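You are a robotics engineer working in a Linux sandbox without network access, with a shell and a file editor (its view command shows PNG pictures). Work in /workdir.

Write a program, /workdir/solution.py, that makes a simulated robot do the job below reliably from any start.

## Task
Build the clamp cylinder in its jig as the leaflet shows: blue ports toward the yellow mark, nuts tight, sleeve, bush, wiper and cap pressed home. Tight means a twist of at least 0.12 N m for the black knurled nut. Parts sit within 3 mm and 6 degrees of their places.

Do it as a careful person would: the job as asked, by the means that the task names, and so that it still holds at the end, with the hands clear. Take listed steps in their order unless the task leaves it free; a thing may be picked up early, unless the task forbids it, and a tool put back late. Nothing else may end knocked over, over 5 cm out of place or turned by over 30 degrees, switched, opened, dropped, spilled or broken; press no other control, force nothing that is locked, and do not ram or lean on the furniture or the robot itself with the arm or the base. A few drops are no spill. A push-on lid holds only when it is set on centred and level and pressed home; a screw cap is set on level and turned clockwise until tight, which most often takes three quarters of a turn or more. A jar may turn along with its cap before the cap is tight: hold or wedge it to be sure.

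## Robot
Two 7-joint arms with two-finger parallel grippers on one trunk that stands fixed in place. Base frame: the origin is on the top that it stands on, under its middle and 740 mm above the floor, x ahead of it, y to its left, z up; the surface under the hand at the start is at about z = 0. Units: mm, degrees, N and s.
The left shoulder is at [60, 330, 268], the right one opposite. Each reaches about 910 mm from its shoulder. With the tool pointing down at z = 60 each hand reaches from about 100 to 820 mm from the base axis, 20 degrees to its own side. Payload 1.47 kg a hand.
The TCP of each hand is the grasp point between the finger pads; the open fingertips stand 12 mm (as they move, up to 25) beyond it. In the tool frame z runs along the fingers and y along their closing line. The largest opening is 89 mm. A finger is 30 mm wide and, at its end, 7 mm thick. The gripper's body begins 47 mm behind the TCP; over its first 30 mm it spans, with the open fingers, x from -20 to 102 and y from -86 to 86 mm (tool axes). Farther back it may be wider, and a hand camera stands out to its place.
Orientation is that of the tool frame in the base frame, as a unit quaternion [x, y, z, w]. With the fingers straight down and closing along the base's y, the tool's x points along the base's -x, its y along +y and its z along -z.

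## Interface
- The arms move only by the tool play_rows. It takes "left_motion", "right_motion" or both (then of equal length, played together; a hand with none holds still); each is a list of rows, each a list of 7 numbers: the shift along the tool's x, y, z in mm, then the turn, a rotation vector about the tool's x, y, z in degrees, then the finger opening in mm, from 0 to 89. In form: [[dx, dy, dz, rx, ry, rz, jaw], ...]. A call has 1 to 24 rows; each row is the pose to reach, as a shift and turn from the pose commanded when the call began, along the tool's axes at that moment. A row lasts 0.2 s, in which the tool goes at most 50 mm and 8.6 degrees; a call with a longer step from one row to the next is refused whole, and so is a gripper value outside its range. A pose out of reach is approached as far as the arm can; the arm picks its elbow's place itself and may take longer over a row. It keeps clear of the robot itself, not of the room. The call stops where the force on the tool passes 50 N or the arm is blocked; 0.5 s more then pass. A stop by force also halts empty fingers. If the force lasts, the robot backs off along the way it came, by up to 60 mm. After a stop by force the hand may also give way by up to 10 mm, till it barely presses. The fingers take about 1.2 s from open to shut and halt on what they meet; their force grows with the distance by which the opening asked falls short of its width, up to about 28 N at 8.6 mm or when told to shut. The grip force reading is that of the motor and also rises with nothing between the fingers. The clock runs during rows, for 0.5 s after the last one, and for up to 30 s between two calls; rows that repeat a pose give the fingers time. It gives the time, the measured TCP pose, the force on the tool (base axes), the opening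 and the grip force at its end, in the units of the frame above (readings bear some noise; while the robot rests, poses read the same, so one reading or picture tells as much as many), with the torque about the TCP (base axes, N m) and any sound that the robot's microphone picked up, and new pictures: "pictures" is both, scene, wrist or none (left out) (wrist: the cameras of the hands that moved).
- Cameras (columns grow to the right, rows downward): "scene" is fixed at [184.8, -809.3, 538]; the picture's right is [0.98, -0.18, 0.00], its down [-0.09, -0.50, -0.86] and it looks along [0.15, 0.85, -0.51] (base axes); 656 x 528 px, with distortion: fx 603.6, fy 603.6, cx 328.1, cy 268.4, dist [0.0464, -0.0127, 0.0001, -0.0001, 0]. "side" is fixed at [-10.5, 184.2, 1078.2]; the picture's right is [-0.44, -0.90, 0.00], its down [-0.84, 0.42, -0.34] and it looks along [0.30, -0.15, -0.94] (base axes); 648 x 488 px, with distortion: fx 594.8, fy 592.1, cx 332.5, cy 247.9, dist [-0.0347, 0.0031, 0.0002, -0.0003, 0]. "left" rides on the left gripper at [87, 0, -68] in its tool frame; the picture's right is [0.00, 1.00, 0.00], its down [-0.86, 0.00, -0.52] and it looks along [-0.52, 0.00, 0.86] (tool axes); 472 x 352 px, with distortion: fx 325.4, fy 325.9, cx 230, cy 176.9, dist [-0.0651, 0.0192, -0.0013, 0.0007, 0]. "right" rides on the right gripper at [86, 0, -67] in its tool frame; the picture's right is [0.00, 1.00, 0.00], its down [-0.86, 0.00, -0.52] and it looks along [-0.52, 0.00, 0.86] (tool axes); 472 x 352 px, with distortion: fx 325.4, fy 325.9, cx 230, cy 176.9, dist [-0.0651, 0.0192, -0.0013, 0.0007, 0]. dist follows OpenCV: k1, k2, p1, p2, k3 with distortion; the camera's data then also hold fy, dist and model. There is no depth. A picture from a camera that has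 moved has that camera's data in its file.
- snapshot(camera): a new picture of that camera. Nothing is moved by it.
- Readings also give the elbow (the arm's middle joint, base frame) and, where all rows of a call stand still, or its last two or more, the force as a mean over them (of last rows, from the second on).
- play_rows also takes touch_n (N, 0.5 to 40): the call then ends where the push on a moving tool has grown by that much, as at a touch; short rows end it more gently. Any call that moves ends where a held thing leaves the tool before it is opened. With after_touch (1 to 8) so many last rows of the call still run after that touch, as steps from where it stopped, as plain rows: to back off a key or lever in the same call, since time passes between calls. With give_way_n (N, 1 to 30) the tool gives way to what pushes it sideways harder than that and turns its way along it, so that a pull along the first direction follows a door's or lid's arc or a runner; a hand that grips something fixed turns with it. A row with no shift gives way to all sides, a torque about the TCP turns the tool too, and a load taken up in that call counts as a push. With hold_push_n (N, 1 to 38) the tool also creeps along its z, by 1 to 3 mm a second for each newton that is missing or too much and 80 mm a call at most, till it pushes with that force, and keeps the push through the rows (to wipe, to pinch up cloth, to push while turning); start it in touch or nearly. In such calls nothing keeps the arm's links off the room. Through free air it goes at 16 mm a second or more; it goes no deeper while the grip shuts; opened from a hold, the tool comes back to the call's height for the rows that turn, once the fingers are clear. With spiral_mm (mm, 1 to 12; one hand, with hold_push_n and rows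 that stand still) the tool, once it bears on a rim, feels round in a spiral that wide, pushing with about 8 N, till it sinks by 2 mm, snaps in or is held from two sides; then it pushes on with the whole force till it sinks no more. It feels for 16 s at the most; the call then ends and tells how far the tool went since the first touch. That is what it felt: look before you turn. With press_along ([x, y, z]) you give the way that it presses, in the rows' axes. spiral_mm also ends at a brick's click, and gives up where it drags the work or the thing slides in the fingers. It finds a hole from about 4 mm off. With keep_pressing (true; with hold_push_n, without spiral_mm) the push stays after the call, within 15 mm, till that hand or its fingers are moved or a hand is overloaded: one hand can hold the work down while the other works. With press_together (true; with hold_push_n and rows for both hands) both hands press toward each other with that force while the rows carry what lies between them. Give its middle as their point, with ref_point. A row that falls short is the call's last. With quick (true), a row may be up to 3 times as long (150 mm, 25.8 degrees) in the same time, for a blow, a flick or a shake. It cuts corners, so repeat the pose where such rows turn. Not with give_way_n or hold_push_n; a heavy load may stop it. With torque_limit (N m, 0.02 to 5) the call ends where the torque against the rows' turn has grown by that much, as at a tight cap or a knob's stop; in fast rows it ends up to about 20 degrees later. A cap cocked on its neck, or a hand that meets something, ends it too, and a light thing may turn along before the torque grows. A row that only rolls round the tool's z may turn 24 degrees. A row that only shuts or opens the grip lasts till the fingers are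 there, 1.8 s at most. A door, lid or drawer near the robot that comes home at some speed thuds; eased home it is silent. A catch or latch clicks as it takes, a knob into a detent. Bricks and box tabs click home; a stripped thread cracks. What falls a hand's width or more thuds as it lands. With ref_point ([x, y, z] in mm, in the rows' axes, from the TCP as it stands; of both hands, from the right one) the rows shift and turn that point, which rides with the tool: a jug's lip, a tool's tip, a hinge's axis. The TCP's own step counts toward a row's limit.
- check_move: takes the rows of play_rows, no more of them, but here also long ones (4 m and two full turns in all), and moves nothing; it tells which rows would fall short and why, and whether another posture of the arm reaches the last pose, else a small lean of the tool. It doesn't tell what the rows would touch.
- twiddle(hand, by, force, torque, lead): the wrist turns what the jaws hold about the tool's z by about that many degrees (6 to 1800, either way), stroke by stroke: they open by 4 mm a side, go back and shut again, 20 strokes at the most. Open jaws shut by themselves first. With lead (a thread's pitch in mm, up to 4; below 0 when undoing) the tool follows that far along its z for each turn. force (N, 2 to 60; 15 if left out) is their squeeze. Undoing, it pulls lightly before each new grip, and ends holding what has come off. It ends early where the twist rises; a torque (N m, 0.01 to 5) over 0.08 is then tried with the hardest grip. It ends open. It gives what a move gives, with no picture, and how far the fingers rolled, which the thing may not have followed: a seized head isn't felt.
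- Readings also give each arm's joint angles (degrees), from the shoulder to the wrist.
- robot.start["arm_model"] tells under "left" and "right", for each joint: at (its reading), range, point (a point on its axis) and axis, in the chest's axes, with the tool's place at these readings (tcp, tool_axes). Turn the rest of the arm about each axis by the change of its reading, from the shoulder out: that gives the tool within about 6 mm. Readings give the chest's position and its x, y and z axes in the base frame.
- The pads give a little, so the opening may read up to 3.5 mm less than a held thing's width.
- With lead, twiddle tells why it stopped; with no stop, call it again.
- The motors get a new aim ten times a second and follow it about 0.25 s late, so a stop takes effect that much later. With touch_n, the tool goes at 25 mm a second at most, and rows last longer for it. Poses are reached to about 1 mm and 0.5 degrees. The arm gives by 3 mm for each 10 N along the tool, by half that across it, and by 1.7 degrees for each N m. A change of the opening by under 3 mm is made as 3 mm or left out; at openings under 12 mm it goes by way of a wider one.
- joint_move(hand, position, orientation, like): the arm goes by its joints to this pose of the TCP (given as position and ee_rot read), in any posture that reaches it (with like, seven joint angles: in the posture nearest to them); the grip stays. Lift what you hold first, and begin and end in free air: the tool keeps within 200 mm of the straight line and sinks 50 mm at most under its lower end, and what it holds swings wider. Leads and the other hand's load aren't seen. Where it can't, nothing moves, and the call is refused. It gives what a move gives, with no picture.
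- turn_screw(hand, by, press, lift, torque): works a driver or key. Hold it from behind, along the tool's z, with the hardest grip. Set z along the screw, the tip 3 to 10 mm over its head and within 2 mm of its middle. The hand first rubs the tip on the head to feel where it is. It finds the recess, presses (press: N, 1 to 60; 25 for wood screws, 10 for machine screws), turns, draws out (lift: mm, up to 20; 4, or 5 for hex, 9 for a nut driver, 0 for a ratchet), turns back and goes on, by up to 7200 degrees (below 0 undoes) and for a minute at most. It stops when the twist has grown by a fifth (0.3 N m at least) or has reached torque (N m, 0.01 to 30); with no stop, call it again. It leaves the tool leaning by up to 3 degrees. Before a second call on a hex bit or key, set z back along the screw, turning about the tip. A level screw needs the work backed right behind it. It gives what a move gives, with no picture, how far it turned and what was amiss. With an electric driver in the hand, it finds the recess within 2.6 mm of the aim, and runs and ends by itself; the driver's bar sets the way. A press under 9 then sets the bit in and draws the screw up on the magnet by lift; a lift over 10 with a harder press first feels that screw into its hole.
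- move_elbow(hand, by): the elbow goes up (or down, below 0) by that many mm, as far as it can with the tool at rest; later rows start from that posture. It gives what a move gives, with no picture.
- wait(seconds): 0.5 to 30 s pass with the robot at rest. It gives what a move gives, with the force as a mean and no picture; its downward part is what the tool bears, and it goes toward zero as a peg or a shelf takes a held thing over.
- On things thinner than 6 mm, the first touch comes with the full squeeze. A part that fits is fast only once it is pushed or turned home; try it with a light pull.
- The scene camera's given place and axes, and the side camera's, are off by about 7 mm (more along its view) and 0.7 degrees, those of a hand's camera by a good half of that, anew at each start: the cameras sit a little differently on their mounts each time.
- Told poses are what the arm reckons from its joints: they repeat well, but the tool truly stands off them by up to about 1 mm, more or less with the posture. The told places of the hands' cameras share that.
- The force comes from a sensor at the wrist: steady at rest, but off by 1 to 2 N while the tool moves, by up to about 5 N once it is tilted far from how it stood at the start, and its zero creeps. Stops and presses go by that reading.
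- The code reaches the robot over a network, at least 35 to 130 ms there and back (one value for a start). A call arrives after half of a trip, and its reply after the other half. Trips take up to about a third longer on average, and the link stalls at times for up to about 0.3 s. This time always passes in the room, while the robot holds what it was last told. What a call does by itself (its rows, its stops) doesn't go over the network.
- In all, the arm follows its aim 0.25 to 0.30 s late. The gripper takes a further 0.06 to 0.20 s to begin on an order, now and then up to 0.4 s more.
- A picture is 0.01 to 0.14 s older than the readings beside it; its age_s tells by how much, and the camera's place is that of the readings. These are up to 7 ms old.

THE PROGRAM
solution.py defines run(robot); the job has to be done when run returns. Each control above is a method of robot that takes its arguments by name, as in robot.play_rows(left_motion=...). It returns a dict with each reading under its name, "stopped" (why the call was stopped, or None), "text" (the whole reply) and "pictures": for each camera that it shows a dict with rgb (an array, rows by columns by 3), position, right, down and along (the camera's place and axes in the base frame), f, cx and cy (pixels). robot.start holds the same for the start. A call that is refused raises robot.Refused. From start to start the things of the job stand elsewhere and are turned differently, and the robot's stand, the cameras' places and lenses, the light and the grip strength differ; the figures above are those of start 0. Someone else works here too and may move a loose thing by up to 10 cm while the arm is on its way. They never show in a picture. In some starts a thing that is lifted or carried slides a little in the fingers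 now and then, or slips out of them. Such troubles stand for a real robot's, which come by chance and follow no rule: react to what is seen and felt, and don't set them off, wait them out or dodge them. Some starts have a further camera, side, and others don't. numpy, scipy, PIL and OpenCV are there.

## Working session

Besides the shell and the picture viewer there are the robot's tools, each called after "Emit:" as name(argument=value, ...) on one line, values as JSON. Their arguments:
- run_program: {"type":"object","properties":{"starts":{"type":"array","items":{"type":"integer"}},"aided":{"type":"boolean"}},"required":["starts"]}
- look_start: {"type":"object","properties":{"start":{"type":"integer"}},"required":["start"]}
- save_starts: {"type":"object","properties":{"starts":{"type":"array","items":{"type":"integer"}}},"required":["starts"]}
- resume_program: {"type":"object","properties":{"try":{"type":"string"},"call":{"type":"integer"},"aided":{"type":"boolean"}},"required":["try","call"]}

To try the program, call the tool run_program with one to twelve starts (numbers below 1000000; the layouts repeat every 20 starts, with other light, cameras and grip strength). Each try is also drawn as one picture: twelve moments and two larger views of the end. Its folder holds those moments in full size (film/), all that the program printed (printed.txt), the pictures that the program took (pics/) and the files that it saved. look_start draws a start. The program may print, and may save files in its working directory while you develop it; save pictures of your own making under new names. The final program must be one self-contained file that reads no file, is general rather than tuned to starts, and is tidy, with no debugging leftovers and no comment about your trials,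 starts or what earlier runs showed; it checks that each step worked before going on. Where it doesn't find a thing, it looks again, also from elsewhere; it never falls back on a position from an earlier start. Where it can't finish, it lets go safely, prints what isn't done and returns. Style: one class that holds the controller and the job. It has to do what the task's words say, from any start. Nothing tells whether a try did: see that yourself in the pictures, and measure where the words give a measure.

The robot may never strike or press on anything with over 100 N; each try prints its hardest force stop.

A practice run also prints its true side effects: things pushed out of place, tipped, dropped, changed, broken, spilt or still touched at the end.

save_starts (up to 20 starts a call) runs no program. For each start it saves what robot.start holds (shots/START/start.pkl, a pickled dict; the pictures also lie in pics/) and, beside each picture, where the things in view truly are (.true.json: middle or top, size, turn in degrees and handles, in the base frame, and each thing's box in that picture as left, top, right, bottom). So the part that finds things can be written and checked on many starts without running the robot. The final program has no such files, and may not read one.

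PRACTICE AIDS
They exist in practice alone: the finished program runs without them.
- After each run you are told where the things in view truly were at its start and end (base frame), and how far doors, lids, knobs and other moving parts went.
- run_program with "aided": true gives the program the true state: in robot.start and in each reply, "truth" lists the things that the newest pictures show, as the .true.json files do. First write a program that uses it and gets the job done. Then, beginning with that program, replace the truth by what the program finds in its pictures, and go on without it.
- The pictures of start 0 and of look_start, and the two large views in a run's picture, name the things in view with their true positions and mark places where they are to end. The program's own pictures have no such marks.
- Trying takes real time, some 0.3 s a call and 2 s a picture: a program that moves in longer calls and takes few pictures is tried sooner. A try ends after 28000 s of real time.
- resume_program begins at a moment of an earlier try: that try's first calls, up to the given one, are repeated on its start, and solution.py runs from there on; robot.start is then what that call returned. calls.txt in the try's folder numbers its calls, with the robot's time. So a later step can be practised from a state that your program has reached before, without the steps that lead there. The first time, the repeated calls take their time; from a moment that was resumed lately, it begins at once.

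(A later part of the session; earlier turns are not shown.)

Emit:
run_program(starts=[20,21,22,23,26,30,31,32,35,37,38,39], aided=true)

```text
start 20: the program ran to its end; ended at 2006 s after 1296 calls; force stops 0; side effects: none; picture: runs/063_start20/film.png
truly, at the start (base frame, mm): end cover middle [300.0, 251.0, 59.0], turned 146.0 degrees; piston rod middle [589.0, 384.0, 13.0], turned 77.0 degrees; black gasket middle [374.0, 456.0, 28.0], turned -101.0 degrees; black gasket middle [358.0, 374.0, 28.0], turned -101.0 degrees; blue piston seal middle [286.0, 474.0, 29.0], turned -101.0 degrees; white guide ring middle [270.0, 391.0, 29.0], turned -101.0 degrees; dark piston plate middle [463.0, 439.0, 29.0], turned -101.0 degrees; cylinder barrel middle [482.0, 125.0, 28.0], turned -18.0 degrees; rod cover middle [453.0, -164.0, 14.0], turned -77.0 degrees; brass cushion sleeve middle [270.0, -333.0, 7.0], turned -102.0 degrees; bronze rod bush middle [318.0, -61.0, 12.0], turned 70.0 degrees; green wiper ring middle [320.0, -240.0, 30.0], turned -90.0 degrees; red thread cap middle [195.0, -151.0, 9.0], turned 123.0 degrees; black knurled nut middle [408.0, -292.0, 8.0], turned -137.0 degrees; black knurled nut middle [506.0, -287.0, 8.0], turned -173.0 degrees; black knurled nut middle [220.0, -350.0, 8.0], turned 81.0 degrees
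truly, at the end (base frame, mm): end cover middle [350.0, 50.0, 69.0], turned -90.0 degrees; piston rod middle [350.0, 50.0, 91.0], turned 144.0 degrees; black gasket middle [388.0, 460.0, 24.0], turned -51.0 degrees; black gasket middle [350.0, 50.0, 32.0], turned -79.0 degrees; blue piston seal middle [350.0, 50.0, 47.0], turned -75.0 degrees; white guide ring middle [350.0, 50.0, 53.0], turned -102.0 degrees; dark piston plate middle [350.0, 50.0, 59.0], turned -105.0 degrees; cylinder barrel middle [350.0, 50.0, 62.0], turned 30.0 degrees; rod cover middle [350.0, 50.0, 95.0], turned -90.0 degrees; brass cushion sleeve middle [350.0, 50.0, 70.0], turned -120.0 degrees; bronze rod bush middle [350.0, 50.0, 108.0], turned 153.0 degrees; green wiper ring middle [350.0, 50.0, 123.0], turned -147.0 degrees; red thread cap middle [350.0, 50.0, 150.0], turned -37.0 degrees; black knurled nut middle [372.0, 72.0, 128.0], turned -97.0 degrees; black knurled nut middle [328.0, 28.0, 128.0], turned -127.0 degrees; black knurled nut middle [372.0, 28.0, 128.0], turned -40.0 degrees
FAILED the gasket could not be put in 1083
In doubt: the blue seal did not lie flat.
The cylinder is built.
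DONE t 2005.8

start 21: the program ran to its end; ended at 2024 s after 1275 calls; force stops 0; side effects: cyl barrel was dropped, not set down; cyl bush was dropped, not set down; cyl rod was dropped, not set down; cyl head was dropped, not set down; picture: runs/063_start21/film.png
truly, at the start (base frame, mm): end cover middle [521.0, 584.0, 59.0], turned 168.0 degrees; piston rod middle [271.0, 593.0, 64.0], turned -178.0 degrees; black gasket middle [354.0, 465.0, 28.0], turned -98.0 degrees; black gasket middle [341.0, 382.0, 28.0], turned -98.0 degrees; blue piston seal middle [265.0, 478.0, 29.0], turned -98.0 degrees; white guide ring middle [252.0, 395.0, 29.0], turned -98.0 degrees; dark piston plate middle [443.0, 452.0, 29.0], turned -98.0 degrees; cylinder barrel middle [462.0, 28.0, 28.0], turned -179.0 degrees; rod cover middle [165.0, 241.0, 14.0], turned -71.0 degrees; brass cushion sleeve middle [199.0, 32.0, 7.0], turned 118.0 degrees; bronze rod bush middle [315.0, -200.0, 12.0], turned -9.0 degrees; green wiper ring middle [362.0, -76.0, 30.0], turned -88.0 degrees; red thread cap middle [405.0, 84.0, 9.0], turned 41.0 degrees; black knurled nut middle [251.0, 226.0, 8.0], turned -59.0 degrees; black knurled nut middle [281.0, 49.0, 26.0], turned 28.0 degrees; black knurled nut middle [232.0, -79.0, 7.0], turned 101.0 degrees
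truly, at the end (base frame, mm): end cover middle [350.0, 200.0, 69.0], turned -90.0 degrees; piston rod middle [350.0, 200.0, 91.0], turned 142.0 degrees; black gasket middle [350.0, 200.0, 32.0], turned -79.0 degrees; black gasket middle [350.0, 201.0, 92.0], turned -25.0 degrees; blue piston seal middle [350.0, 200.0, 47.0], turned -105.0 degrees; white guide ring middle [351.0, 200.0, 53.0], turned -77.0 degrees; dark piston plate middle [351.0, 200.0, 59.0], turned -103.0 degrees; cylinder barrel middle [350.0, 200.0, 62.0], turned 49.0 degrees; rod cover middle [350.0, 200.0, 99.0], turned -89.0 degrees; brass cushion sleeve middle [350.0, 200.0, 70.0], turned 145.0 degrees; bronze rod bush middle [350.0, 200.0, 112.0], turned 46.0 degrees; green wiper ring middle [350.0, 200.0, 127.0], turned 58.0 degrees; red thread cap middle [350.0, 200.0, 150.0], turned 120.0 degrees; black knurled nut middle [328.0, 222.0, 128.0], turned 112.0 degrees; black knurled nut middle [372.0, 222.0, 128.0], turned -23.0 degrees; black knurled nut middle [328.0, 178.0, 128.0], turned 67.0 degrees
FAILED the wiper did not snap home 1306
The cylinder is built.
DONE t 2024.1

start 22: the program ran to its end; ended at 1770 s after 1196 calls; force stops 0; side effects: none; picture: runs/063_start22/film.png
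truly, at the start (base frame, mm): end cover middle [244.0, -1.0, 59.0], turned 107.0 degrees; piston rod middle [620.0, 104.0, 13.0], turned 72.0 degrees; black gasket middle [417.0, 242.0, 28.0], turned -95.0 degrees; black gasket middle [410.0, 159.0, 28.0], turned -95.0 degrees; blue piston seal middle [327.0, 250.0, 29.0], turned -95.0 degrees; white guide ring middle [320.0, 167.0, 29.0], turned -95.0 degrees; dark piston plate middle [507.0, 234.0, 29.0], turned -95.0 degrees; cylinder barrel middle [371.0, -211.0, 28.0], turned 54.0 degrees; rod cover middle [512.0, -530.0, 14.0], turned -112.0 degrees; brass cushion sleeve middle [218.0, -254.0, 7.0], turned 168.0 degrees; bronze rod bush middle [196.0, -347.0, 12.0], turned 170.0 degrees; green wiper ring middle [370.0, -390.0, 30.0], turned -90.0 degrees; red thread cap middle [393.0, -109.0, 19.0], turned 90.0 degrees; black knurled nut middle [250.0, -317.0, 7.0], turned 144.0 degrees; black knurled nut middle [298.0, -192.0, 8.0], turned 34.0 degrees; black knurled nut middle [259.0, -152.0, 8.0], turned -161.0 degrees
truly, at the end (base frame, mm): end cover middle [400.0, -100.0, 69.0], turned -90.0 degrees; piston rod middle [400.0, -100.0, 91.0], turned -45.0 degrees; black gasket middle [400.0, -101.0, 92.0], turned 172.0 degrees; black gasket middle [400.0, -100.0, 32.0], turned 169.0 degrees; blue piston seal middle [400.0, -101.0, 47.0], turned -90.0 degrees; white guide ring middle [400.0, -100.0, 53.0], turned -90.0 degrees; dark piston plate middle [400.0, -100.0, 59.0], turned -167.0 degrees; cylinder barrel middle [400.0, -101.0, 62.0], turned 124.0 degrees; rod cover middle [400.0, -100.0, 99.0], turned -90.0 degrees; brass cushion sleeve middle [400.0, -100.0, 70.0], turned 114.0 degrees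; bronze rod bush middle [400.0, -100.0, 112.0], turned 160.0 degrees; green wiper ring middle [400.0, -100.0, 127.0], turned -45.0 degrees; red thread cap middle [400.0, -100.0, 150.0], turned 74.0 degrees; black knurled nut middle [422.0, -122.0, 128.0], turned 158.0 degrees; black knurled nut middle [422.0, -78.0, 128.0], turned 44.0 degrees; black knurled nut middle [378.0, -78.0, 128.0], turned 83.0 degrees
The cylinder is built.
DONE t 1769.5

start 23: the program ran to its end; ended at 1828 s after 1237 calls; force stops 0; side effects: none; picture: runs/063_start23/film.png
truly, at the start (base frame, mm): end cover middle [265.0, 307.0, 59.0], turned 163.0 degrees; piston rod middle [106.0, 130.0, 64.0], turned 35.0 degrees; black gasket middle [270.0, 549.0, 28.0], turned -103.0 degrees; black gasket middle [250.0, 467.0, 28.0], turned -103.0 degrees; blue piston seal middle [182.0, 570.0, 29.0], turned -103.0 degrees; white guide ring middle [163.0, 488.0, 29.0], turned -103.0 degrees; dark piston plate middle [357.0, 528.0, 29.0], turned -103.0 degrees; cylinder barrel middle [362.0, 105.0, 28.0], turned -149.0 degrees; rod cover middle [369.0, 1.0, 14.0], turned -55.0 degrees; brass cushion sleeve middle [178.0, 42.0, 7.0], turned 173.0 degrees; bronze rod bush middle [7.0, -221.0, 12.0], turned -45.0 degrees; green wiper ring middle [216.0, -138.0, 30.0], turned -89.0 degrees; red thread cap middle [87.0, -236.0, 9.0], turned -99.0 degrees; black knurled nut middle [374.0, 191.0, 8.0], turned -97.0 degrees; black knurled nut middle [411.0, -108.0, 8.0], turned -85.0 degrees; black knurled nut middle [290.0, 36.0, 8.0], turned -3.0 degrees
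truly, at the end (base frame, mm): end cover middle [250.0, 150.0, 69.0], turned -90.0 degrees; piston rod middle [250.0, 150.0, 91.0], turned 146.0 degrees; black gasket middle [250.0, 150.0, 32.0], turned -83.0 degrees; black gasket middle [250.0, 151.0, 92.0], turned -82.0 degrees; blue piston seal middle [250.0, 150.0, 47.0], turned -111.0 degrees; white guide ring middle [250.0, 150.0, 53.0], turned -149.0 degrees; dark piston plate middle [250.0, 150.0, 59.0], turned -168.0 degrees; cylinder barrel middle [250.0, 150.0, 62.0], turned -120.0 degrees; rod cover middle [250.0, 150.0, 99.0], turned -90.0 degrees; brass cushion sleeve middle [250.0, 150.0, 70.0], turned 168.0 degrees; bronze rod bush middle [250.0, 150.0, 112.0], turned 164.0 degrees; green wiper ring middle [250.0, 150.0, 127.0], turned 134.0 degrees; red thread cap middle [250.0, 150.0, 150.0], turned -15.0 degrees; black knurled nut middle [272.0, 128.0, 128.0], turned -41.0 degrees; black knurled nut middle [272.0, 172.0, 128.0], turned -8.0 degrees; black knurled nut middle [228.0, 128.0, 128.0], turned 127.0 degrees
FAILED the wiper did not snap home 1393
In doubt: the blue seal did not lie flat.
The cylinder is built.
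DONE t 1828.3

start 26: the program ran to its end; ended at 1421 s after 960 calls; force stops 0; side effects: none; picture: runs/063_start26/film.png
truly, at the start (base frame, mm): end cover middle [164.0, 218.0, 59.0], turned -68.0 degrees; piston rod middle [492.0, 441.0, 64.0], turned -39.0 degrees; black gasket middle [310.0, 648.0, 28.0], turned -77.0 degrees; black gasket middle [330.0, 566.0, 28.0], turned -77.0 degrees; blue piston seal middle [223.0, 627.0, 29.0], turned -77.0 degrees; white guide ring middle [242.0, 545.0, 29.0], turned -77.0 degrees; dark piston plate middle [398.0, 668.0, 29.0], turned -77.0 degrees; cylinder barrel middle [370.0, 145.0, 28.0], turned -52.0 degrees; rod cover middle [240.0, -170.0, 14.0], turned -18.0 degrees; brass cushion sleeve middle [520.0, 112.0, 7.0], turned -42.0 degrees; bronze rod bush middle [110.0, -84.0, 12.0], turned -2.0 degrees; green wiper ring middle [394.0, -55.0, 30.0], turned -92.0 degrees; red thread cap middle [495.0, -51.0, 9.0], turned 148.0 degrees; black knurled nut middle [320.0, -8.0, 26.0], turned 172.0 degrees; black knurled nut middle [528.0, 192.0, 8.0], turned -131.0 degrees; black knurled nut middle [213.0, 126.0, 8.0], turned -107.0 degrees
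truly, at the end (base frame, mm): end cover middle [350.0, 250.0, 69.0], turned -90.0 degrees; piston rod middle [350.0, 250.0, 91.0], turned -59.0 degrees; black gasket middle [350.0, 249.0, 92.0], turned -99.0 degrees; black gasket middle [350.0, 250.0, 32.0], turned -92.0 degrees; blue piston seal middle [350.0, 250.0, 47.0], turned -107.0 degrees; white guide ring middle [350.0, 250.0, 53.0], turned -107.0 degrees; dark piston plate middle [350.0, 250.0, 59.0], turned -101.0 degrees; cylinder barrel middle [350.0, 250.0, 62.0], turned -21.0 degrees; rod cover middle [350.0, 250.0, 99.0], turned -90.0 degrees; brass cushion sleeve middle [350.0, 250.0, 70.0], turned 44.0 degrees; bronze rod bush middle [350.0, 250.0, 112.0], turned 119.0 degrees; green wiper ring middle [350.0, 250.0, 127.0], turned -87.0 degrees; red thread cap middle [350.0, 249.0, 151.0], turned 133.0 degrees; black knurled nut middle [372.0, 272.0, 128.0], turned 69.0 degrees; black knurled nut middle [372.0, 228.0, 128.0], turned -59.0 degrees; black knurled nut middle [328.0, 272.0, 128.0], turned -23.0 degrees
The cylinder is built.
DONE t 1420.7

start 30: the program ran to its end; ended at 1930 s after 1227 calls; force stops 0; side effects: none; picture: runs/063_start30/film.png
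truly, at the start (base frame, mm): end cover middle [452.0, 128.0, 59.0], turned 139.0 degrees; piston rod middle [331.0, 156.0, 64.0], turned -71.0 degrees; black gasket middle [462.0, 361.0, 28.0], turned -88.0 degrees; black gasket middle [465.0, 277.0, 28.0], turned -88.0 degrees; blue piston seal middle [372.0, 358.0, 29.0], turned -88.0 degrees; white guide ring middle [375.0, 274.0, 29.0], turned -88.0 degrees; dark piston plate middle [552.0, 364.0, 29.0], turned -88.0 degrees; cylinder barrel middle [275.0, 46.0, 28.0], turned -5.0 degrees; rod cover middle [542.0, -100.0, 14.0], turned 158.0 degrees; brass cushion sleeve middle [536.0, 8.0, 7.0], turned -136.0 degrees; bronze rod bush middle [301.0, -88.0, 12.0], turned -131.0 degrees; green wiper ring middle [491.0, -300.0, 30.0], turned -96.0 degrees; red thread cap middle [227.0, -317.0, 9.0], turned -56.0 degrees; black knurled nut middle [228.0, -24.0, 8.0], turned -36.0 degrees; black knurled nut middle [447.0, -150.0, 8.0], turned 141.0 degrees; black knurled nut middle [405.0, -247.0, 26.0], turned 114.0 degrees
truly, at the end (base frame, mm): end cover middle [400.0, 0.0, 69.0], turned -90.0 degrees; piston rod middle [400.0, 0.0, 91.0], turned -127.0 degrees; black gasket middle [400.0, 0.0, 32.0], turned -88.0 degrees; black gasket middle [400.0, -1.0, 92.0], turned 79.0 degrees; blue piston seal middle [400.0, 0.0, 47.0], turned 139.0 degrees; white guide ring middle [400.0, 0.0, 53.0], turned -72.0 degrees; cylinder barrel middle [400.0, 0.0, 62.0], turned 136.0 degrees; rod cover middle [400.0, -1.0, 99.0], turned -90.0 degrees; brass cushion sleeve middle [400.0, 0.0, 70.0], turned 175.0 degrees; bronze rod bush middle [400.0, -1.0, 112.0], turned -72.0 degrees; green wiper ring middle [400.0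, -1.0, 127.0], turned 78.0 degrees; red thread cap middle [400.0, 0.0, 150.0], turned 100.0 degrees; black knurled nut middle [422.0, -22.0, 128.0], turned -22.0 degrees; black knurled nut middle [422.0, 22.0, 128.0], turned -98.0 degrees; black knurled nut middle [378.0, 22.0, 128.0], turned 8.0 degrees; black knurled nut middle [378.0, -22.0, 128.0], turned 172.0 degrees
FAILED the wiper did not snap home 1003
The cylinder is built.
DONE t 1929.8

start 31: the program ran to its end; ended at 992 s after 469 calls; force stops 0; side effects: none; picture: runs/063_start31/film.png
truly, at the start (base frame, mm): end cover middle [312.0, 41.0, 59.0], turned -168.0 degrees; piston rod middle [471.0, 11.0, 64.0], turned 69.0 degrees; black gasket middle [345.0, 285.0, 28.0], turned -64.0 degrees; black gasket middle [381.0, 209.0, 28.0], turned -64.0 degrees; blue piston seal middle [264.0, 246.0, 29.0], turned -64.0 degrees; white guide ring middle [300.0, 170.0, 29.0], turned -64.0 degrees; dark piston plate middle [426.0, 324.0, 29.0], turned -64.0 degrees; cylinder barrel middle [209.0, -45.0, 28.0], turned -125.0 degrees; rod cover middle [331.0, -195.0, 14.0], turned 16.0 degrees; brass cushion sleeve middle [547.0, -19.0, 7.0], turned 137.0 degrees; bronze rod bush middle [570.0, -272.0, 12.0], turned -31.0 degrees; green wiper ring middle [362.0, -394.0, 30.0], turned -89.0 degrees; red thread cap middle [236.0, -279.0, 9.0], turned -54.0 degrees; black knurled nut middle [500.0, -382.0, 8.0], turned -25.0 degrees; black knurled nut middle [528.0, -433.0, 8.0], turned 30.0 degrees; black knurled nut middle [424.0, -343.0, 8.0], turned 14.0 degrees
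truly, at the end (base frame, mm): end cover middle [308.0, 138.0, 49.0], turned 115.0 degrees; piston rod middle [471.0, 11.0, 64.0], turned 69.0 degrees; black gasket middle [345.0, 285.0, 28.0], turned -64.0 degrees; black gasket middle [381.0, 209.0, 28.0], turned -64.0 degrees; blue piston seal middle [264.0, 246.0, 29.0], turned -64.0 degrees; white guide ring middle [311.0, 161.0, 27.0], turned -77.0 degrees; dark piston plate middle [426.0, 324.0, 29.0], turned -64.0 degrees; cylinder barrel middle [209.0, -45.0, 28.0], turned -125.0 degrees; rod cover middle [331.0, -195.0, 14.0], turned 16.0 degrees; brass cushion sleeve middle [547.0, -19.0, 7.0], turned 137.0 degrees; bronze rod bush middle [570.0, -272.0, 12.0], turned -31.0 degrees; green wiper ring middle [362.0, -394.0, 30.0], turned -89.0 degrees; red thread cap middle [236.0, -279.0, 9.0], turned -54.0 degrees; black knurled nut middle [500.0, -382.0, 8.0], turned -25.0 degrees; black knurled nut middle [528.0, -433.0, 8.0], turned 30.0 degrees; black knurled nut middle [424.0, -343.0, 8.0], turned 14.0 degrees
FAILED the end cover was not found 981
Stopped: the end cover was not found. Not done: end cover, gasket, piston rod, blue seal, white ring, piston plate, sleeve, barrel, gasket, rod cover, nut, nut, nut, nut, bush, wiper, cap.
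DONE t 991.6

start 32: the program ran to its end; ended at 1991 s after 1276 calls; force stops 0; side effects: cyl rod was dropped, not set down; cyl cover was dropped, not set down; cyl barrel was dropped, not set down; cyl head was dropped, not set down; picture: runs/063_start32/film.png
truly, at the start (base frame, mm): end cover middle [253.0, -153.0, 59.0], turned 19.0 degrees; piston rod middle [349.0, -71.0, 64.0], turned -113.0 degrees; black gasket middle [246.0, 173.0, 28.0], turned -67.0 degrees; black gasket middle [279.0, 95.0, 28.0], turned -67.0 degrees; blue piston seal middle [163.0, 138.0, 29.0], turned -67.0 degrees; white guide ring middle [196.0, 60.0, 29.0], turned -67.0 degrees; dark piston plate middle [329.0, 208.0, 29.0], turned -67.0 degrees; cylinder barrel middle [200.0, -408.0, 28.0], turned 99.0 degrees; rod cover middle [462.0, -374.0, 14.0], turned -114.0 degrees; brass cushion sleeve middle [232.0, -572.0, 7.0], turned 68.0 degrees; bronze rod bush middle [243.0, -227.0, 12.0], turned -144.0 degrees; green wiper ring middle [370.0, -490.0, 30.0], turned -90.0 degrees; red thread cap middle [394.0, -199.0, 19.0], turned 79.0 degrees; black knurled nut middle [480.0, -202.0, 8.0], turned 125.0 degrees; black knurled nut middle [284.0, -622.0, 8.0], turned 126.0 degrees; black knurled nut middle [379.0, -396.0, 26.0], turned 175.0 degrees
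truly, at the end (base frame, mm): end cover middle [400.0, -200.0, 69.0], turned -90.0 degrees; piston rod middle [399.0, -201.0, 91.0], turned 150.0 degrees; black gasket middle [399.0, -200.0, 92.0], turned -79.0 degrees; black gasket middle [400.0, -200.0, 32.0], turned 45.0 degrees; blue piston seal middle [399.0, -201.0, 47.0], turned 53.0 degrees; white guide ring middle [399.0, -200.0, 53.0], turned 31.0 degrees; dark piston plate middle [400.0, -200.0, 59.0], turned -113.0 degrees; cylinder barrel middle [399.0, -200.0, 62.0], turned -81.0 degrees; rod cover middle [400.0, -201.0, 99.0], turned -90.0 degrees; bronze rod bush middle [400.0, -201.0, 112.0], turned -12.0 degrees; green wiper ring middle [399.0, -200.0, 127.0], turned 169.0 degrees; red thread cap middle [399.0, -200.0, 151.0], turned 112.0 degrees; black knurled nut middle [422.0, -178.0, 128.0], turned 7.0 degrees; black knurled nut middle [378.0, -222.0, 128.0], turned -119.0 degrees; black knurled nut middle [378.0, -178.0, 128.0], turned 39.0 degrees; black knurled nut middle [422.0, -222.0, 128.0], turned -84.0 degrees
FAILED the wiper did not snap home 1583
The cylinder is built.
DONE t 1991.0

start 35: the program ran to its end; ended at 1880 s after 1159 calls; force stops 0; side effects: none; picture: runs/063_start35/film.png
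truly, at the start (base frame, mm): end cover middle [511.0, 224.0, 59.0], turned 7.0 degrees; piston rod middle [181.0, 388.0, 64.0], turned 173.0 degrees; black gasket middle [434.0, 445.0, 28.0], turned -113.0 degrees; black gasket middle [402.0, 368.0, 28.0], turned -113.0 degrees; blue piston seal middle [351.0, 480.0, 29.0], turned -113.0 degrees; white guide ring middle [319.0, 402.0, 29.0], turned -113.0 degrees; dark piston plate middle [517.0, 410.0, 29.0], turned -113.0 degrees; cylinder barrel middle [178.0, 103.0, 28.0], turned 38.0 degrees; rod cover middle [323.0, -179.0, 14.0], turned -103.0 degrees; brass cushion sleeve middle [362.0, -17.0, 7.0], turned 60.0 degrees; bronze rod bush middle [412.0, 223.0, 12.0], turned -70.0 degrees; green wiper ring middle [492.0, -182.0, 30.0], turned -80.0 degrees; red thread cap middle [289.0, -309.0, 9.0], turned -129.0 degrees; black knurled nut middle [242.0, 197.0, 8.0], turned -5.0 degrees; black knurled nut middle [434.0, -176.0, 26.0], turned -15.0 degrees; black knurled nut middle [275.0, 24.0, 8.0], turned -6.0 degrees
truly, at the end (base frame, mm): end cover middle [400.0, 100.0, 69.0], turned -90.0 degrees; piston rod middle [400.0, 100.0, 91.0], turned -34.0 degrees; black gasket middle [399.0, 100.0, 32.0], turned -100.0 degrees; black gasket middle [400.0, 99.0, 92.0], turned 167.0 degrees; blue piston seal middle [399.0, 100.0, 47.0], turned -152.0 degrees; white guide ring middle [400.0, 100.0, 53.0], turned -98.0 degrees; cylinder barrel middle [400.0, 100.0, 62.0], turned -12.0 degrees; rod cover middle [400.0, 100.0, 99.0], turned -90.0 degrees; brass cushion sleeve middle [400.0, 100.0, 70.0], turned 108.0 degrees; bronze rod bush middle [400.0, 100.0, 112.0], turned -52.0 degrees; green wiper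 ring middle [400.0, 100.0, 127.0], turned -51.0 degrees; red thread cap middle [400.0, 100.0, 150.0], turned -78.0 degrees; black knurled nut middle [422.0, 122.0, 128.0], turned 158.0 degrees; black knurled nut middle [378.0, 122.0, 128.0], turned -7.0 degrees; black knurled nut middle [378.0, 78.0, 128.0], turned 142.0 degrees; black knurled nut middle [422.0, 78.0, 128.0], turned -44.0 degrees
The cylinder is built.
DONE t 1880.3

start 37: the program ran to its end; ended at 607 s after 303 calls; force stops 0; side effects: none; picture: runs/063_start37/film.png
truly, at the start (base frame, mm): end cover middle [344.0, 361.0, 59.0], turned 43.0 degrees; piston rod middle [481.0, 411.0, 64.0], turned -92.0 degrees; black gasket middle [291.0, 588.0, 28.0], turned -111.0 degrees; black gasket middle [262.0, 510.0, 28.0], turned -111.0 degrees; blue piston seal middle [207.0, 620.0, 29.0], turned -111.0 degrees; white guide ring middle [178.0, 541.0, 29.0], turned -111.0 degrees; dark piston plate middle [376.0, 557.0, 29.0], turned -111.0 degrees; cylinder barrel middle [429.0, -168.0, 28.0], turned -96.0 degrees; rod cover middle [430.0, -55.0, 14.0], turned -2.0 degrees; brass cushion sleeve middle [323.0, -192.0, 7.0], turned 149.0 degrees; bronze rod bush middle [174.0, 272.0, 12.0], turned -105.0 degrees; green wiper ring middle [320.0, -90.0, 30.0], turned -90.0 degrees; red thread cap middle [244.0, -197.0, 9.0], turned -141.0 degrees; black knurled nut middle [459.0, 283.0, 8.0], turned 107.0 degrees; black knurled nut middle [211.0, -83.0, 8.0], turned 37.0 degrees; black knurled nut middle [194.0, -123.0, 8.0], turned -46.0 degrees
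truly, at the end (base frame, mm): end cover middle [349.0, 433.0, 54.0], turned 15.0 degrees; piston rod middle [481.0, 411.0, 64.0], turned -92.0 degrees; black gasket middle [291.0, 588.0, 28.0], turned -111.0 degrees; black gasket middle [262.0, 510.0, 28.0], turned -111.0 degrees; blue piston seal middle [207.0, 620.0, 29.0], turned -111.0 degrees; white guide ring middle [178.0, 541.0, 29.0], turned -111.0 degrees; dark piston plate middle [376.0, 557.0, 29.0], turned -111.0 degrees; cylinder barrel middle [429.0, -168.0, 28.0], turned -96.0 degrees; rod cover middle [430.0, -55.0, 14.0], turned -2.0 degrees; brass cushion sleeve middle [323.0, -192.0, 7.0], turned 149.0 degrees; bronze rod bush middle [174.0, 272.0, 12.0], turned -105.0 degrees; green wiper ring middle [320.0, -90.0, 30.0], turned -90.0 degrees; red thread cap middle [244.0, -197.0, 9.0], turned -141.0 degrees; black knurled nut middle [459.0, 283.0, 8.0], turned 107.0 degrees; black knurled nut middle [211.0, -83.0, 8.0], turned 37.0 degrees; black knurled nut middle [194.0, -123.0, 8.0], turned -46.0 degrees
FAILED the end cover was not found 597
Stopped: the end cover was not found. Not done: end cover, gasket, piston rod, blue seal, white ring, piston plate, sleeve, barrel, gasket, rod cover, nut, nut, nut, nut, bush, wiper, cap.
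DONE t 606.6

start 38: the program ran to its end; ended at 2911 s after 1618 calls; force stops 0; side effects: cyl gasket1 on the floor; cyl bush on the floor; picture: runs/063_start38/film.png
truly, at the start (base frame, mm): end cover middle [494.0, -141.0, 59.0], turned 142.0 degrees; piston rod middle [282.0, 247.0, 64.0], turned -6.0 degrees; black gasket middle [197.0, -28.0, 28.0], turned -21.0 degrees; black gasket middle [275.0, -58.0, 28.0], turned -21.0 degrees; blue piston seal middle [164.0, -112.0, 29.0], turned -21.0 degrees; white guide ring middle [243.0, -142.0, 29.0], turned -21.0 degrees; dark piston plate middle [229.0, 56.0, 29.0], turned -21.0 degrees; cylinder barrel middle [637.0, 156.0, 28.0], turned -98.0 degrees; rod cover middle [751.0, 195.0, 14.0], turned -52.0 degrees; brass cushion sleeve middle [574.0, -49.0, 7.0], turned 174.0 degrees; bronze rod bush middle [618.0, -42.0, 12.0], turned 95.0 degrees; green wiper ring middle [839.0, 13.0, 30.0], turned -12.0 degrees; red thread cap middle [658.0, 79.0, 9.0], turned 57.0 degrees; black knurled nut middle [609.0, 60.0, 18.0], turned -15.0 degrees; black knurled nut middle [557.0, 145.0, 7.0], turned 47.0 degrees; black knurled nut middle [798.0, 78.0, 7.0], turned 80.0 degrees
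truly, at the end (base frame, mm): end cover middle [550.0, 50.0, 69.0], turned 0.0 degrees; piston rod middle [550.0, 50.0, 91.0], turned -19.0 degrees; black gasket middle [550.0, 50.0, 32.0], turned -101.0 degrees; black gasket middle [842.0, -948.0, -714.0], turned -70.0 degrees; white guide ring middle [550.0, 50.0, 53.0], turned 71.0 degrees; dark piston plate middle [550.0, 50.0, 59.0], turned -77.0 degrees; cylinder barrel middle [550.0, 50.0, 62.0], turned 92.0 degrees; rod cover middle [550.0, 50.0, 95.0], turned 0.0 degrees; brass cushion sleeve middle [550.0, 50.0, 70.0], turned -12.0 degrees; bronze rod bush middle [2108.0, 74.0, -727.0], turned -160.0 degrees; green wiper ring middle [550.0, 50.0, 112.0], turned -59.0 degrees; red thread cap middle [550.0, 50.0, 151.0], turned -7.0 degrees; black knurled nut middle [572.0, 72.0, 128.0], turned 37.0 degrees; black knurled nut middle [572.0, 28.0, 128.0], turned 82.0 degrees; black knurled nut middle [528.0, 28.0, 128.0], turned 7.0 degrees; black knurled nut middle [528.0, 72.0, 128.0], turned 127.0 degrees
FAILED the gasket could not be put in 1504
FAILED the bush was not found 2006
FAILED the wiper did not snap home 2281
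In doubt: the wiper was not seen in its place.
The cylinder is built.
DONE t 2911.4

start 39: the program ran to its end; ended at 2352 s after 1514 calls; force stops 0; side effects: none; picture: runs/063_start39/film.png
truly, at the start (base frame, mm): end cover middle [497.0, 321.0, 59.0], turned -67.0 degrees; piston rod middle [575.0, 609.0, 64.0], turned 109.0 degrees; black gasket middle [278.0, 583.0, 28.0], turned -80.0 degrees; black gasket middle [293.0, 500.0, 28.0], turned -80.0 degrees; blue piston seal middle [189.0, 567.0, 29.0], turned -80.0 degrees; white guide ring middle [204.0, 485.0, 29.0], turned -80.0 degrees; dark piston plate middle [367.0, 599.0, 29.0], turned -80.0 degrees; cylinder barrel middle [546.0, 178.0, 28.0], turned -153.0 degrees; rod cover middle [511.0, -9.0, 14.0], turned 114.0 degrees; brass cushion sleeve middle [386.0, 333.0, 7.0], turned 144.0 degrees; bronze rod bush middle [445.0, -128.0, 12.0], turned 62.0 degrees; green wiper ring middle [339.0, -62.0, 30.0], turned -88.0 degrees; red thread cap middle [354.0, 203.0, 18.0], turned -139.0 degrees; black knurled nut middle [398.0, -98.0, 7.0], turned 44.0 degrees; black knurled nut middle [437.0, 91.0, 8.0], turned 130.0 degrees; black knurled nut middle [508.0, -156.0, 8.0], turned 108.0 degrees
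truly, at the end (base frame, mm): end cover middle [400.0, 200.0, 69.0], turned -90.0 degrees; piston rod middle [400.0, 200.0, 91.0], turned 78.0 degrees; black gasket middle [400.0, 200.0, 32.0], turned -100.0 degrees; black gasket middle [401.0, 199.0, 92.0], turned -53.0 degrees; blue piston seal middle [400.0, 200.0, 47.0], turned 138.0 degrees; white guide ring middle [400.0, 200.0, 53.0], turned -51.0 degrees; cylinder barrel middle [400.0, 200.0, 62.0], turned -141.0 degrees; rod cover middle [401.0, 199.0, 99.0], turned -90.0 degrees; brass cushion sleeve middle [357.0, 282.0, 10.0], turned -96.0 degrees; bronze rod bush middle [401.0, 199.0, 112.0], turned 108.0 degrees; green wiper ring middle [401.0, 199.0, 127.0], turned -87.0 degrees; red thread cap middle [400.0, 200.0, 150.0], turned -57.0 degrees; black knurled nut middle [422.0, 222.0, 128.0], turned -97.0 degrees; black knurled nut middle [422.0, 178.0, 128.0], turned -128.0 degrees; black knurled nut middle [378.0, 222.0, 128.0], turned 38.0 degrees; black knurled nut middle [378.0, 178.0, 128.0], turned -97.0 degrees
FAILED the sleeve could not be put in 1340
In doubt: the blue seal was not seen in its place.
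In doubt: the white ring did not lie flat.
The cylinder is built.
DONE t 2351.5
```

```bash
cd /workdir; ls; wc -l src/*.py; ls runs | tail -15
```

```text
__pycache__
build.py
data
devaid.py
devlib.py
pics
runs
shots
solution.py
src
start0
tmp
work.py
    36 src/10_head.py
   106 src/20_geometry.py
   207 src/30_camera.py
    32 src/35_fit.py
    96 src/40_jig.py
   507 src/45_parts.py
   301 src/50_planning.py
   290 src/60_class.py
   719 src/70_job.py
  2294 total
062_start89
062_start93
062_start94
063_start20
063_start21
063_start22
063_start23
063_start26
063_start30
063_start31
063_start32
063_start35
063_start37
063_start38
063_start39
```

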